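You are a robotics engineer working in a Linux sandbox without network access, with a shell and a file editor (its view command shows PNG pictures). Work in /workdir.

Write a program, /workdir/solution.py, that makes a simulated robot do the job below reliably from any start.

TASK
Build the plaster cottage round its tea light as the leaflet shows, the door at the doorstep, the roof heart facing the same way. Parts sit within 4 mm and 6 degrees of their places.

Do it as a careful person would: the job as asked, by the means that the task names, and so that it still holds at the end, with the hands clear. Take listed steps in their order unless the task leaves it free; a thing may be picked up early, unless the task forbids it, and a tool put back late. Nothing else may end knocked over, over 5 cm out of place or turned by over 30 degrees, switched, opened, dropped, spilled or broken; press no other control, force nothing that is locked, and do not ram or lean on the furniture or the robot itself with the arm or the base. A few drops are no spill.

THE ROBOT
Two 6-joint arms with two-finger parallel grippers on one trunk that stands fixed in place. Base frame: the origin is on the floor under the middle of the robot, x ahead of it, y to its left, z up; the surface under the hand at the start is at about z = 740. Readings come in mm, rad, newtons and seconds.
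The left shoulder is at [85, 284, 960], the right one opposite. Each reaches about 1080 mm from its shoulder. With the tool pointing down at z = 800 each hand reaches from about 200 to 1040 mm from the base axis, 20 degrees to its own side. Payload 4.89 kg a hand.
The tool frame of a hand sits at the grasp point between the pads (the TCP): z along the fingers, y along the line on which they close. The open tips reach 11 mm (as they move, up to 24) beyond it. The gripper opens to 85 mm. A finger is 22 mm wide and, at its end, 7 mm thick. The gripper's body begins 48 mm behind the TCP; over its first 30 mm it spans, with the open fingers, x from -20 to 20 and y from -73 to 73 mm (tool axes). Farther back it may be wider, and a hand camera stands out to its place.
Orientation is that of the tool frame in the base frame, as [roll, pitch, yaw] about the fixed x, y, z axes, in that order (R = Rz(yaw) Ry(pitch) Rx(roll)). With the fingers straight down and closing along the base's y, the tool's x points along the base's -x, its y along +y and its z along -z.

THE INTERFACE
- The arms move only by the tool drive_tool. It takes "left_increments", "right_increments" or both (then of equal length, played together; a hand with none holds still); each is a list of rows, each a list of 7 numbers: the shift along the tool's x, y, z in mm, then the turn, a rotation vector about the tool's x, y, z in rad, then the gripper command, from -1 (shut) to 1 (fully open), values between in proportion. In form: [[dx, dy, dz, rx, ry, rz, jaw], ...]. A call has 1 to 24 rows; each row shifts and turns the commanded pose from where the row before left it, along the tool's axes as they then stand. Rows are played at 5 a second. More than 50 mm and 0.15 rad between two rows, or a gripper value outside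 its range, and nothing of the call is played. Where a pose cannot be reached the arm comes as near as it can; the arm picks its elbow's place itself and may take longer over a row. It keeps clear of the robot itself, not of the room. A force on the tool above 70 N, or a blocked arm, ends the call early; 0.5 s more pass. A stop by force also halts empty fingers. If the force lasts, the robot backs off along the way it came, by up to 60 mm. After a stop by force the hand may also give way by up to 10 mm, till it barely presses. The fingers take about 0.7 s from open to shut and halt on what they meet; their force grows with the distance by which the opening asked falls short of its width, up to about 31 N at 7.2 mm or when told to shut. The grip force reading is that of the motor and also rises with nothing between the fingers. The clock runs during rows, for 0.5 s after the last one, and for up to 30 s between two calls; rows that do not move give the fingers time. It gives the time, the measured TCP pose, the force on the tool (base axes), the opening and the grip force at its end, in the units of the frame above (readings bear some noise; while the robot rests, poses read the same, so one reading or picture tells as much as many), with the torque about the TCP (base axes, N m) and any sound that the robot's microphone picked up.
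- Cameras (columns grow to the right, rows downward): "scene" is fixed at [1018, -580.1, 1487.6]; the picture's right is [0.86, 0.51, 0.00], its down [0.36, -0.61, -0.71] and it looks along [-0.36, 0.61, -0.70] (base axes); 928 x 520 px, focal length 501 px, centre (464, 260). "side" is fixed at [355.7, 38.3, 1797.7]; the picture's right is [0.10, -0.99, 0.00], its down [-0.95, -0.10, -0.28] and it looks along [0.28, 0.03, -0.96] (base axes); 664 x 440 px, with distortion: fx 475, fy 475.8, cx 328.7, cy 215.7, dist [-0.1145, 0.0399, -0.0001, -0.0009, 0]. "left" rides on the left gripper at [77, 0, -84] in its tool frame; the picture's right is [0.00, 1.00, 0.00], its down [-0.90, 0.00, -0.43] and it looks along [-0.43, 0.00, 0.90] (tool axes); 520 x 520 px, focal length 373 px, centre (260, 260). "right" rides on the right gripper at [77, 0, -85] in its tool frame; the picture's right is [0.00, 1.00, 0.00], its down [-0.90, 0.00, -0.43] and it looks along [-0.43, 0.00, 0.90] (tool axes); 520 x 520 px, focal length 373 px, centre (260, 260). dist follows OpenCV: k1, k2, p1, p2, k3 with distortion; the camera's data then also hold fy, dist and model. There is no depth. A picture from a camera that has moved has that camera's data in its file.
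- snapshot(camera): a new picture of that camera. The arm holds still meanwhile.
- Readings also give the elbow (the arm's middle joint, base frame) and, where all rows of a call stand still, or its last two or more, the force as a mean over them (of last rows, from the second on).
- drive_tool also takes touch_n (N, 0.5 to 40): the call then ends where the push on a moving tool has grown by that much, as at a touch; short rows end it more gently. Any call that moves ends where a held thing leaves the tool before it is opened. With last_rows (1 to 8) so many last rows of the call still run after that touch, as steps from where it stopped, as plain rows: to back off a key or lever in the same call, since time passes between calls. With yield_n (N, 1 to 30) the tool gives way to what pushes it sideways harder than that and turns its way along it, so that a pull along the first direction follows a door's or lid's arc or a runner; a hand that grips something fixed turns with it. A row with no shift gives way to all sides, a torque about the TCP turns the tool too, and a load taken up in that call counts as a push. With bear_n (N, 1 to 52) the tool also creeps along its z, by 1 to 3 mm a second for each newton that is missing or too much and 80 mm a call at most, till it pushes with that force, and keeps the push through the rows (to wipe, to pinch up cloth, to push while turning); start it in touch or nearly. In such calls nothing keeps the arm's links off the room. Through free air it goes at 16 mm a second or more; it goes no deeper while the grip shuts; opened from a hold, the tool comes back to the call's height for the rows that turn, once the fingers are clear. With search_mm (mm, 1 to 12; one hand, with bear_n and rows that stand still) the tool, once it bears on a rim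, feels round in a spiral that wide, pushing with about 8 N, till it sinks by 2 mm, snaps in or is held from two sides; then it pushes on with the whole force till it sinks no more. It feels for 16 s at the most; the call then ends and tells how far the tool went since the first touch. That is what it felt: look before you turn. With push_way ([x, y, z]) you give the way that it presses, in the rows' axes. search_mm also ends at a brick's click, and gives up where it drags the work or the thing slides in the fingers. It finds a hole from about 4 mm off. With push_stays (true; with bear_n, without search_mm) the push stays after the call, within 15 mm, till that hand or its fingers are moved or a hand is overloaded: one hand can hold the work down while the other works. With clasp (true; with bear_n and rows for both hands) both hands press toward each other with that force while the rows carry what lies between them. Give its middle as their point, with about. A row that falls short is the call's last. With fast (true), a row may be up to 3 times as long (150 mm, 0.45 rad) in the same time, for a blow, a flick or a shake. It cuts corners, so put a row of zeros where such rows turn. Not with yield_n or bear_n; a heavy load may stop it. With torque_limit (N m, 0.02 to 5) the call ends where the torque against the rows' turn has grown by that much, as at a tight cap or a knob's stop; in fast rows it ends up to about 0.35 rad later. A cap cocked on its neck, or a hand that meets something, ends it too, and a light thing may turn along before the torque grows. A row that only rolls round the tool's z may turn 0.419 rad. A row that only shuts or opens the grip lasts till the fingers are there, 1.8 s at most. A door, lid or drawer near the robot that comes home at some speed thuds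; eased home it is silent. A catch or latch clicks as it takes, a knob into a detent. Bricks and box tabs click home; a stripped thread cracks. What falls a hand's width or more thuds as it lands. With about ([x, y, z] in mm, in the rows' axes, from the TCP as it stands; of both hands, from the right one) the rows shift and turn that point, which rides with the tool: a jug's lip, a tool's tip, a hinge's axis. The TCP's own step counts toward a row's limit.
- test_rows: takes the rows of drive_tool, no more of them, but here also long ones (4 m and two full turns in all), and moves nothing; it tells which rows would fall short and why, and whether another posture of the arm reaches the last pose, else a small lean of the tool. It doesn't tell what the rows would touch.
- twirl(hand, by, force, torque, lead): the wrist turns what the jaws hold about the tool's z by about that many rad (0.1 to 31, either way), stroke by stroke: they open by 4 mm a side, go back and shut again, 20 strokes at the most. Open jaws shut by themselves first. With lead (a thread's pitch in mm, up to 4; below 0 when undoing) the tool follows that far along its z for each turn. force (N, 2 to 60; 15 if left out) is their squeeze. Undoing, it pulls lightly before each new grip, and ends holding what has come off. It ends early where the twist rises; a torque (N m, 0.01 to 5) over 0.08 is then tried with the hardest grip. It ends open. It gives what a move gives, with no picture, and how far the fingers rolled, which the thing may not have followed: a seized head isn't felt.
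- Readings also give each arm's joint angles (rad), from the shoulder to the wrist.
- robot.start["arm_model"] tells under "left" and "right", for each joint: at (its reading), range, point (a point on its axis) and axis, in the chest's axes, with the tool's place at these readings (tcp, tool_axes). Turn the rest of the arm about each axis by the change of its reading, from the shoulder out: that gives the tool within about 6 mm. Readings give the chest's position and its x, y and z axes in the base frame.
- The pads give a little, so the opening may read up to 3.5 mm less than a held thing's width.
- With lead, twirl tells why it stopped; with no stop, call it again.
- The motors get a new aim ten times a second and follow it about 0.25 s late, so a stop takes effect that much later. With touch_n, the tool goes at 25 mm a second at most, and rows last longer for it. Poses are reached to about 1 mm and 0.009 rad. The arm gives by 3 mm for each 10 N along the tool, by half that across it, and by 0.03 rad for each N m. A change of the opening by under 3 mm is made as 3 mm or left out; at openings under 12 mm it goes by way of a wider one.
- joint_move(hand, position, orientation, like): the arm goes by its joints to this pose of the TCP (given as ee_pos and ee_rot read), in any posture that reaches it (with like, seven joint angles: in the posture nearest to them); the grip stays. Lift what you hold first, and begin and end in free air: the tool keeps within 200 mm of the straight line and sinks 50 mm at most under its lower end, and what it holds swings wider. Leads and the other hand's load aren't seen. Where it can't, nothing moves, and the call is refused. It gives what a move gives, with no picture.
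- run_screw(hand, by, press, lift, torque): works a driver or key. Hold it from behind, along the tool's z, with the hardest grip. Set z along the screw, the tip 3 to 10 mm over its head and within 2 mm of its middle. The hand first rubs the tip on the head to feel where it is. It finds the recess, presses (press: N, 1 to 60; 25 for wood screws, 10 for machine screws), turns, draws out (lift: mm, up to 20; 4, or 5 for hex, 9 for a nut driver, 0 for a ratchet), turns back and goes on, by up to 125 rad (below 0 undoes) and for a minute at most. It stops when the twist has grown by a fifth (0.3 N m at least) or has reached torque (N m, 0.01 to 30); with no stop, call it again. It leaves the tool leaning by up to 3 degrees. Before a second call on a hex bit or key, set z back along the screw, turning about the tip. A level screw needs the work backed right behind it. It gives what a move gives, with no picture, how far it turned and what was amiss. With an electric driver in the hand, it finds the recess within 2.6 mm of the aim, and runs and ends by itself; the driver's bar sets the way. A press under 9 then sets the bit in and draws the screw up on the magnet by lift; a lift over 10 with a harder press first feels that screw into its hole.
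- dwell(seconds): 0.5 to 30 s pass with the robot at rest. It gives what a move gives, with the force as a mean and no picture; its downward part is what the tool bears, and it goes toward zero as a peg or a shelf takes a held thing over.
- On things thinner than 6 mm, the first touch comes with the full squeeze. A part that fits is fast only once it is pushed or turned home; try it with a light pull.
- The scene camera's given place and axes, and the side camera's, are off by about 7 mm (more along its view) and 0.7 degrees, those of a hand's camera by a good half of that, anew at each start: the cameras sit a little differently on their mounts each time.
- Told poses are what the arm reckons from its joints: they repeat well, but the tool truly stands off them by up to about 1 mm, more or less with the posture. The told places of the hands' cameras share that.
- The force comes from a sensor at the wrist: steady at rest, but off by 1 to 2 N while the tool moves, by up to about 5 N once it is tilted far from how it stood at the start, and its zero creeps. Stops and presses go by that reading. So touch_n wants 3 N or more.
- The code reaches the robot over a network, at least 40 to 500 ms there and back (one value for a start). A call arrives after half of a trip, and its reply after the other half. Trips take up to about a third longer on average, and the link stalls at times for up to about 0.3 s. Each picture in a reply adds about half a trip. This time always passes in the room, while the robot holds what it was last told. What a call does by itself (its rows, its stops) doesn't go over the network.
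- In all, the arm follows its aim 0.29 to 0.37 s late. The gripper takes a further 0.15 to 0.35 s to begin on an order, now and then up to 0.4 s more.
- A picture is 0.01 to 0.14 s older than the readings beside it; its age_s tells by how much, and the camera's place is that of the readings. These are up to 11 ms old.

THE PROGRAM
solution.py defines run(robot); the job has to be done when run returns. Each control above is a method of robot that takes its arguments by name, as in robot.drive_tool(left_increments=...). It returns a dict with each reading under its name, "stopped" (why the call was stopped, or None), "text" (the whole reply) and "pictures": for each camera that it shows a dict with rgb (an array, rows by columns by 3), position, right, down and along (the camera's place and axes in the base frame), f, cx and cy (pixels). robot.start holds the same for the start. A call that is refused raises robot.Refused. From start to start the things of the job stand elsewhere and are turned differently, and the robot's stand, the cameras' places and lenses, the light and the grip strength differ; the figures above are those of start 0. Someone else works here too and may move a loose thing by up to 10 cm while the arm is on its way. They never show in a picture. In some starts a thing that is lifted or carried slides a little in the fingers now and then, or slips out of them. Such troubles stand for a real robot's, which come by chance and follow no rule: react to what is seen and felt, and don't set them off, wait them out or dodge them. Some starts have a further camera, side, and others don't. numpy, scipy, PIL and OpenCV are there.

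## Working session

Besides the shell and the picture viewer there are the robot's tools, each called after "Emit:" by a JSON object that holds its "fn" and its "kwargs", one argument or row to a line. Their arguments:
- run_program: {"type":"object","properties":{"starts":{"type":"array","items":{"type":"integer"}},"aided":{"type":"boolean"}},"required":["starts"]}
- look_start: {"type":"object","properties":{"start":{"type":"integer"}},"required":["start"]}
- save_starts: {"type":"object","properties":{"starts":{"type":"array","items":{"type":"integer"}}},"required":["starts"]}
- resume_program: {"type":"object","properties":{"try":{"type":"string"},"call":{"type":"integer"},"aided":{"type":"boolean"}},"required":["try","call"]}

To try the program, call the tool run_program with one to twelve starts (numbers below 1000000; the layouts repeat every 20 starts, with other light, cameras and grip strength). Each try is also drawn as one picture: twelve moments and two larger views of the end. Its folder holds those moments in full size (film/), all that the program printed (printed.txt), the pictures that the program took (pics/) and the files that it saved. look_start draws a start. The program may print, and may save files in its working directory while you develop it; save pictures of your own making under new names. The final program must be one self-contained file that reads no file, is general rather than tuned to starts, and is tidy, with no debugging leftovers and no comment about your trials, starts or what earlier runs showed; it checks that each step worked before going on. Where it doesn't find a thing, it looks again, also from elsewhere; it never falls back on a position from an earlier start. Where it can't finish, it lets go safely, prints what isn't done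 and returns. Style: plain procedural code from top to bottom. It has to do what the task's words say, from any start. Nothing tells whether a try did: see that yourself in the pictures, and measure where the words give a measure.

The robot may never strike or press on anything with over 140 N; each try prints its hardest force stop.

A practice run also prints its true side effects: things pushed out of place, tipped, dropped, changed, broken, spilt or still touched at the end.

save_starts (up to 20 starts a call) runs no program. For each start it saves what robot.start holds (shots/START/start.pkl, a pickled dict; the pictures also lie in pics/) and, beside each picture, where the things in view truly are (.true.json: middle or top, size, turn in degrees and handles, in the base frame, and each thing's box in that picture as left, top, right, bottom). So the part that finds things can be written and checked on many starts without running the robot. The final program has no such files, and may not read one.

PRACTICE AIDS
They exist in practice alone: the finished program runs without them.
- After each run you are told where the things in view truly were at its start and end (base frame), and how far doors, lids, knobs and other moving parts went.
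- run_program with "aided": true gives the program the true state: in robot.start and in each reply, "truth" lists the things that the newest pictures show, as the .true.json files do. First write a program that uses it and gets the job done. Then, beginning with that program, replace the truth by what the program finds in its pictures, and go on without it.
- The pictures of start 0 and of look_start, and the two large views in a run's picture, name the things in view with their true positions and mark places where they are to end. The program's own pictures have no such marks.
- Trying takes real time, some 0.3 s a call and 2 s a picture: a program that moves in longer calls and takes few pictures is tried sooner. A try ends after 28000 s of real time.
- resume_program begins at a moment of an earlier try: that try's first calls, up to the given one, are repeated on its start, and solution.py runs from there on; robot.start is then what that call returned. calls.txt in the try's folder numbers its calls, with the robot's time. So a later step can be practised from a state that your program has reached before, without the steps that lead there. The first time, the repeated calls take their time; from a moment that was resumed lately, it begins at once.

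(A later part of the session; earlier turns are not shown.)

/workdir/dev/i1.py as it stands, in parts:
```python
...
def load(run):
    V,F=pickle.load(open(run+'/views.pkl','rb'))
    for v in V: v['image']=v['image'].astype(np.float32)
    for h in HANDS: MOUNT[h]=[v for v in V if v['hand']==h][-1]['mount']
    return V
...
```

View /workdir/dev/m.png

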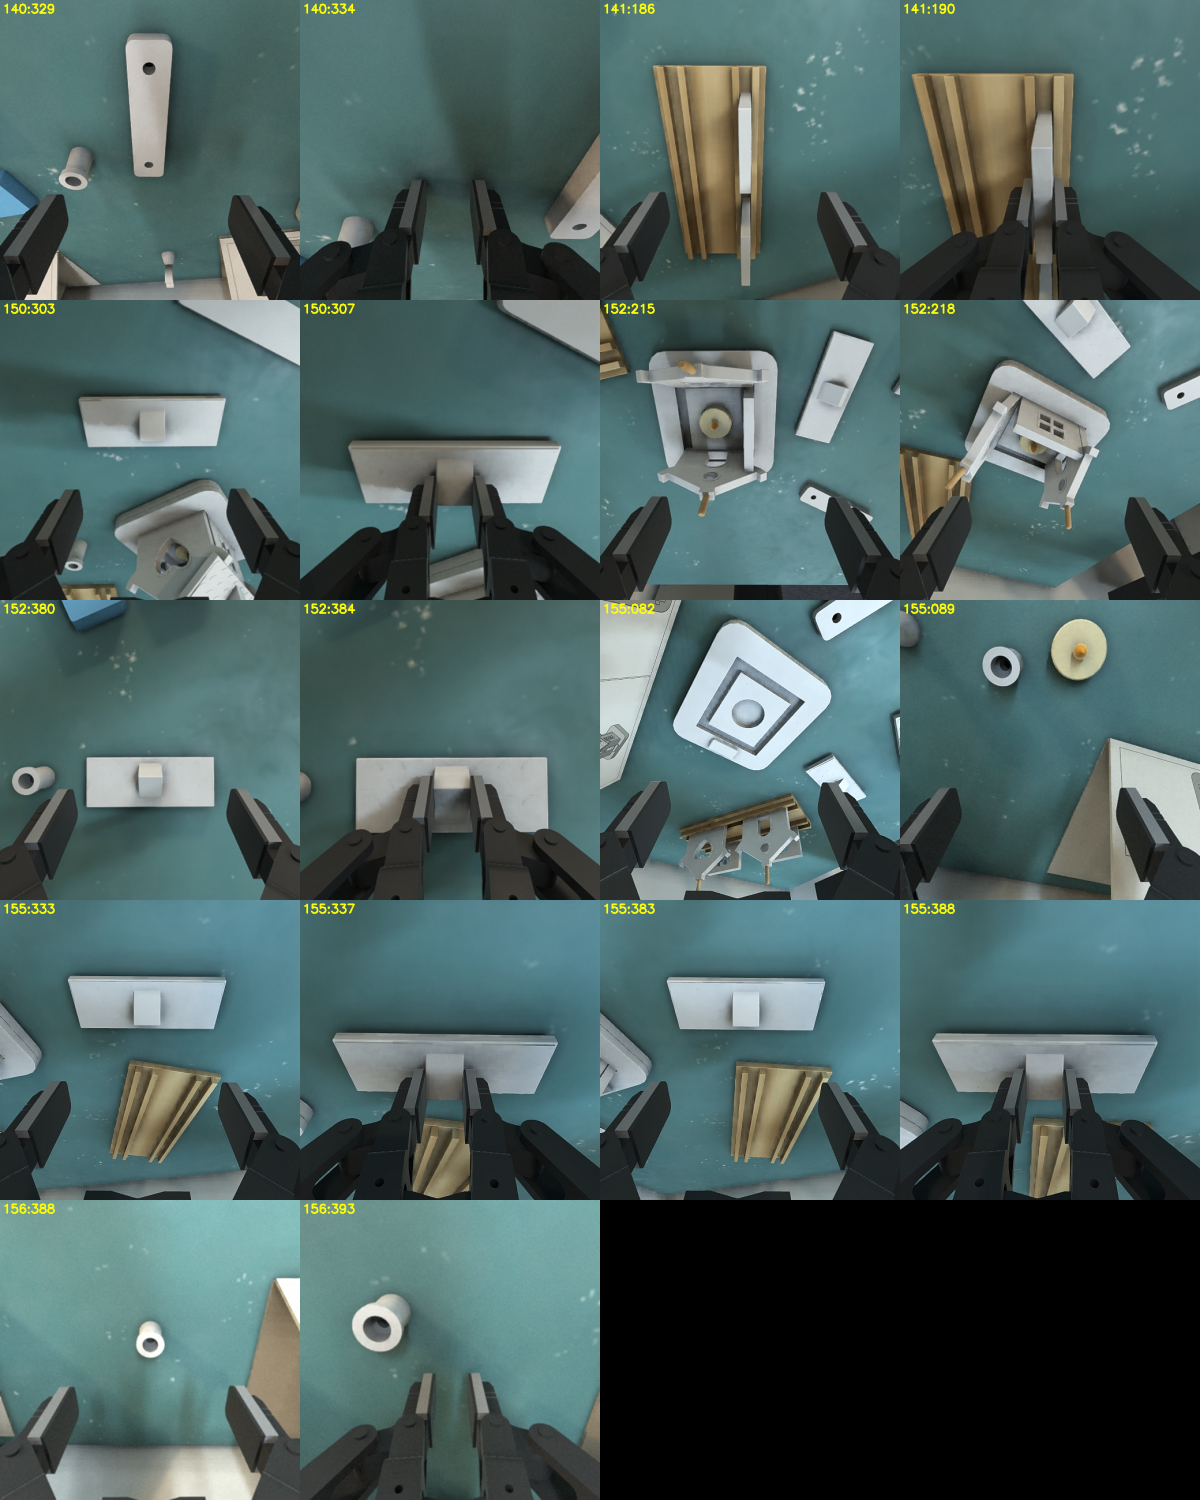

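View /workdir/dev/m2.png

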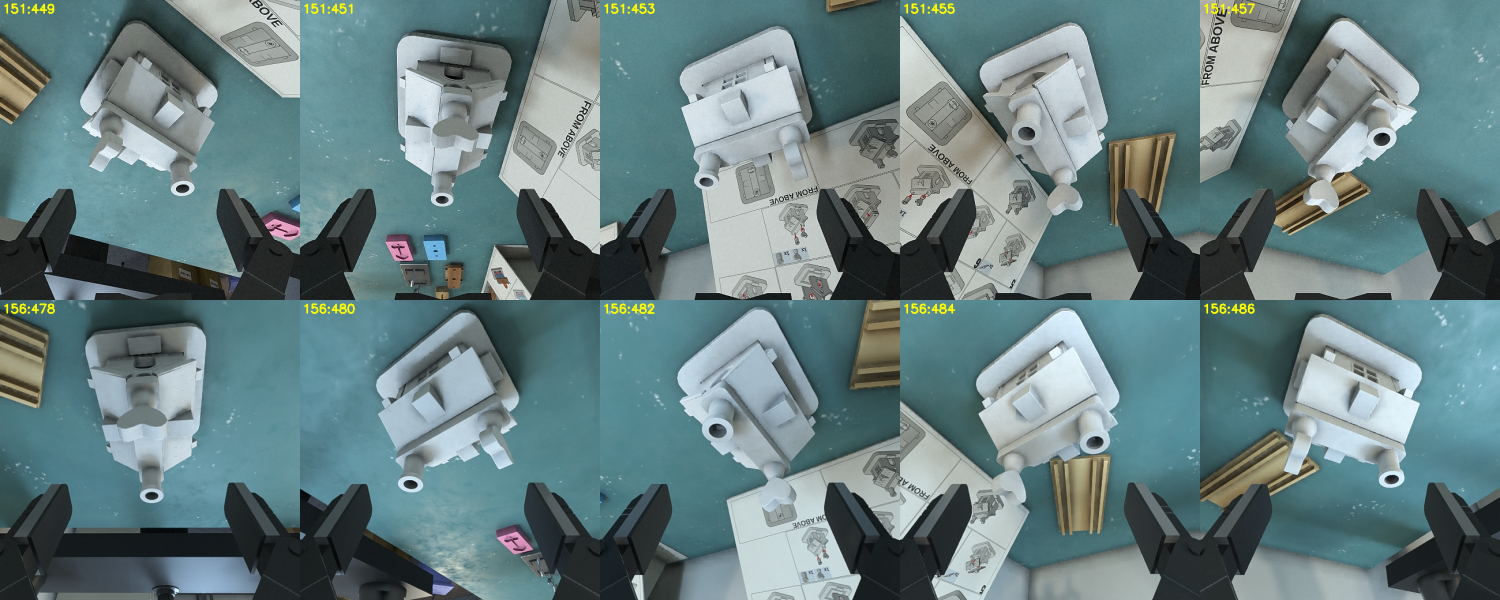

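```bash
cd /workdir; python3 - <<'E'
import glob,json,numpy as np
for s,ns in ((155,(337,388)),(150,(307,))):
    d=f'runs/037_start{s}'
    C=[l.split() for l in open(d+'/calls.txt') if l[0].isdigit()]
    P=[p for p in sorted(glob.glob(d+'/pics/*.json')) if not p.split('/')[-1].startswith('000')]
    S=[i for i,c in enumerate(C) if c[3]=='snapshot']
    print(s,len(P),len(S))
    for n in ns:
        k=[i for i,p in enumerate(P) if p.split('/')[-1].startswith('%03d'%n)][0]
        i=S[k]; print([ (c[0],c[1],c[3][:4]) for c in C[i-1:i+7]])
    print(' '.join(f"{p.split('/')[-1][:5]}:{json.load(open(p))['position'][2]:.0f}/{json.load(open(p))['along'][2]:.2f}" for p in P if ns[0]-6<int(p.split('/')[-1][:3])<ns[-1]+75 and json.load(open(p))['position'][2]<1000))
E
python3 - <<'E'
import glob,re,collections
R=collections.defaultdict(lambda:[0,0])
for f in sorted(glob.glob('/workdir/runs/02[5-9]*/log.txt')+glob.glob('/workdir/runs/03*/log.txt')):
    L=[l for l in open(f) if not l.startswith(('  view','steer'))]
    for i,l in enumerate(L):
        if l.startswith('pick slab') and L[i+1].startswith('gripped'):
            v=re.findall(r'\[([^\]]*)\]',L[i+1])[1].split(); w=float(L[i+1].split()[1])
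            if w<20.5: continue
            key=(round(float(v[0])),round(float(v[2])))
            R[key][0]+=1; R[key][1]+= 'left the tool' in L[i+2] or L[i+2].startswith('cottage')
for k in sorted(R): print(k,R[k])
E
```

```text
155 163 163
[('290', '768.1', 'driv'), ('291', '768.4', 'snap'), ('292', '770.7', 'driv'), ('293', '772.8', 'driv'), ('294', '775.8', 'driv'), ('295', '778.2', 'driv'), ('296', '783.4', 'driv'), ('297', '786.7', 'driv')]
[('338', '899.6', 'driv'), ('339', '900.0', 'snap'), ('340', '902.0', 'driv'), ('341', '904.0', 'driv'), ('342', '907.0', 'driv'), ('343', '909.6', 'driv'), ('344', '914.9', 'driv'), ('345', '917.7', 'driv')]
333_l:906/-0.73 337_l:836/-0.72 383_l:906/-0.73 388_l:835/-0.72 433_l:907/-0.73 438_l:836/-0.73 443_l:974/-0.99 461_r:921/-0.90
150 126 126
[('262', '657.0', 'driv'), ('263', '657.3', 'snap'), ('264', '659.5', 'driv'), ('265', '661.4', 'driv'), ('266', '664.3', 'driv'), ('267', '666.7', 'driv'), ('268', '671.4', 'driv'), ('269', '671.6', 'snap')]
303_r:919/-0.82 307_r:850/-0.82 353_r:919/-0.82 357_r:851/-0.83 363_r:978/-1.00
(-14, 38) [1, 0]
(-13, 37) [2, 0]
(-7, 43) [1, 0]
(-5, 39) [1, 0]
(-2, 39) [4, 0]
(-2, 41) [1, 0]
(-1, 39) [20, 0]
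(2, 38) [68, 4]
(2, 39) [17, 2]
(5, 37) [3, 0]
```

```bash
cd /workdir; cmp solution.py runs/036_start140/solution.py && cmp solution.py runs/037_start159/solution.py && echo identical; for d in runs/03[67]_*; do grep -l "slid in" $d/printed.txt; done | wc -l
```

```text
identical
9
```

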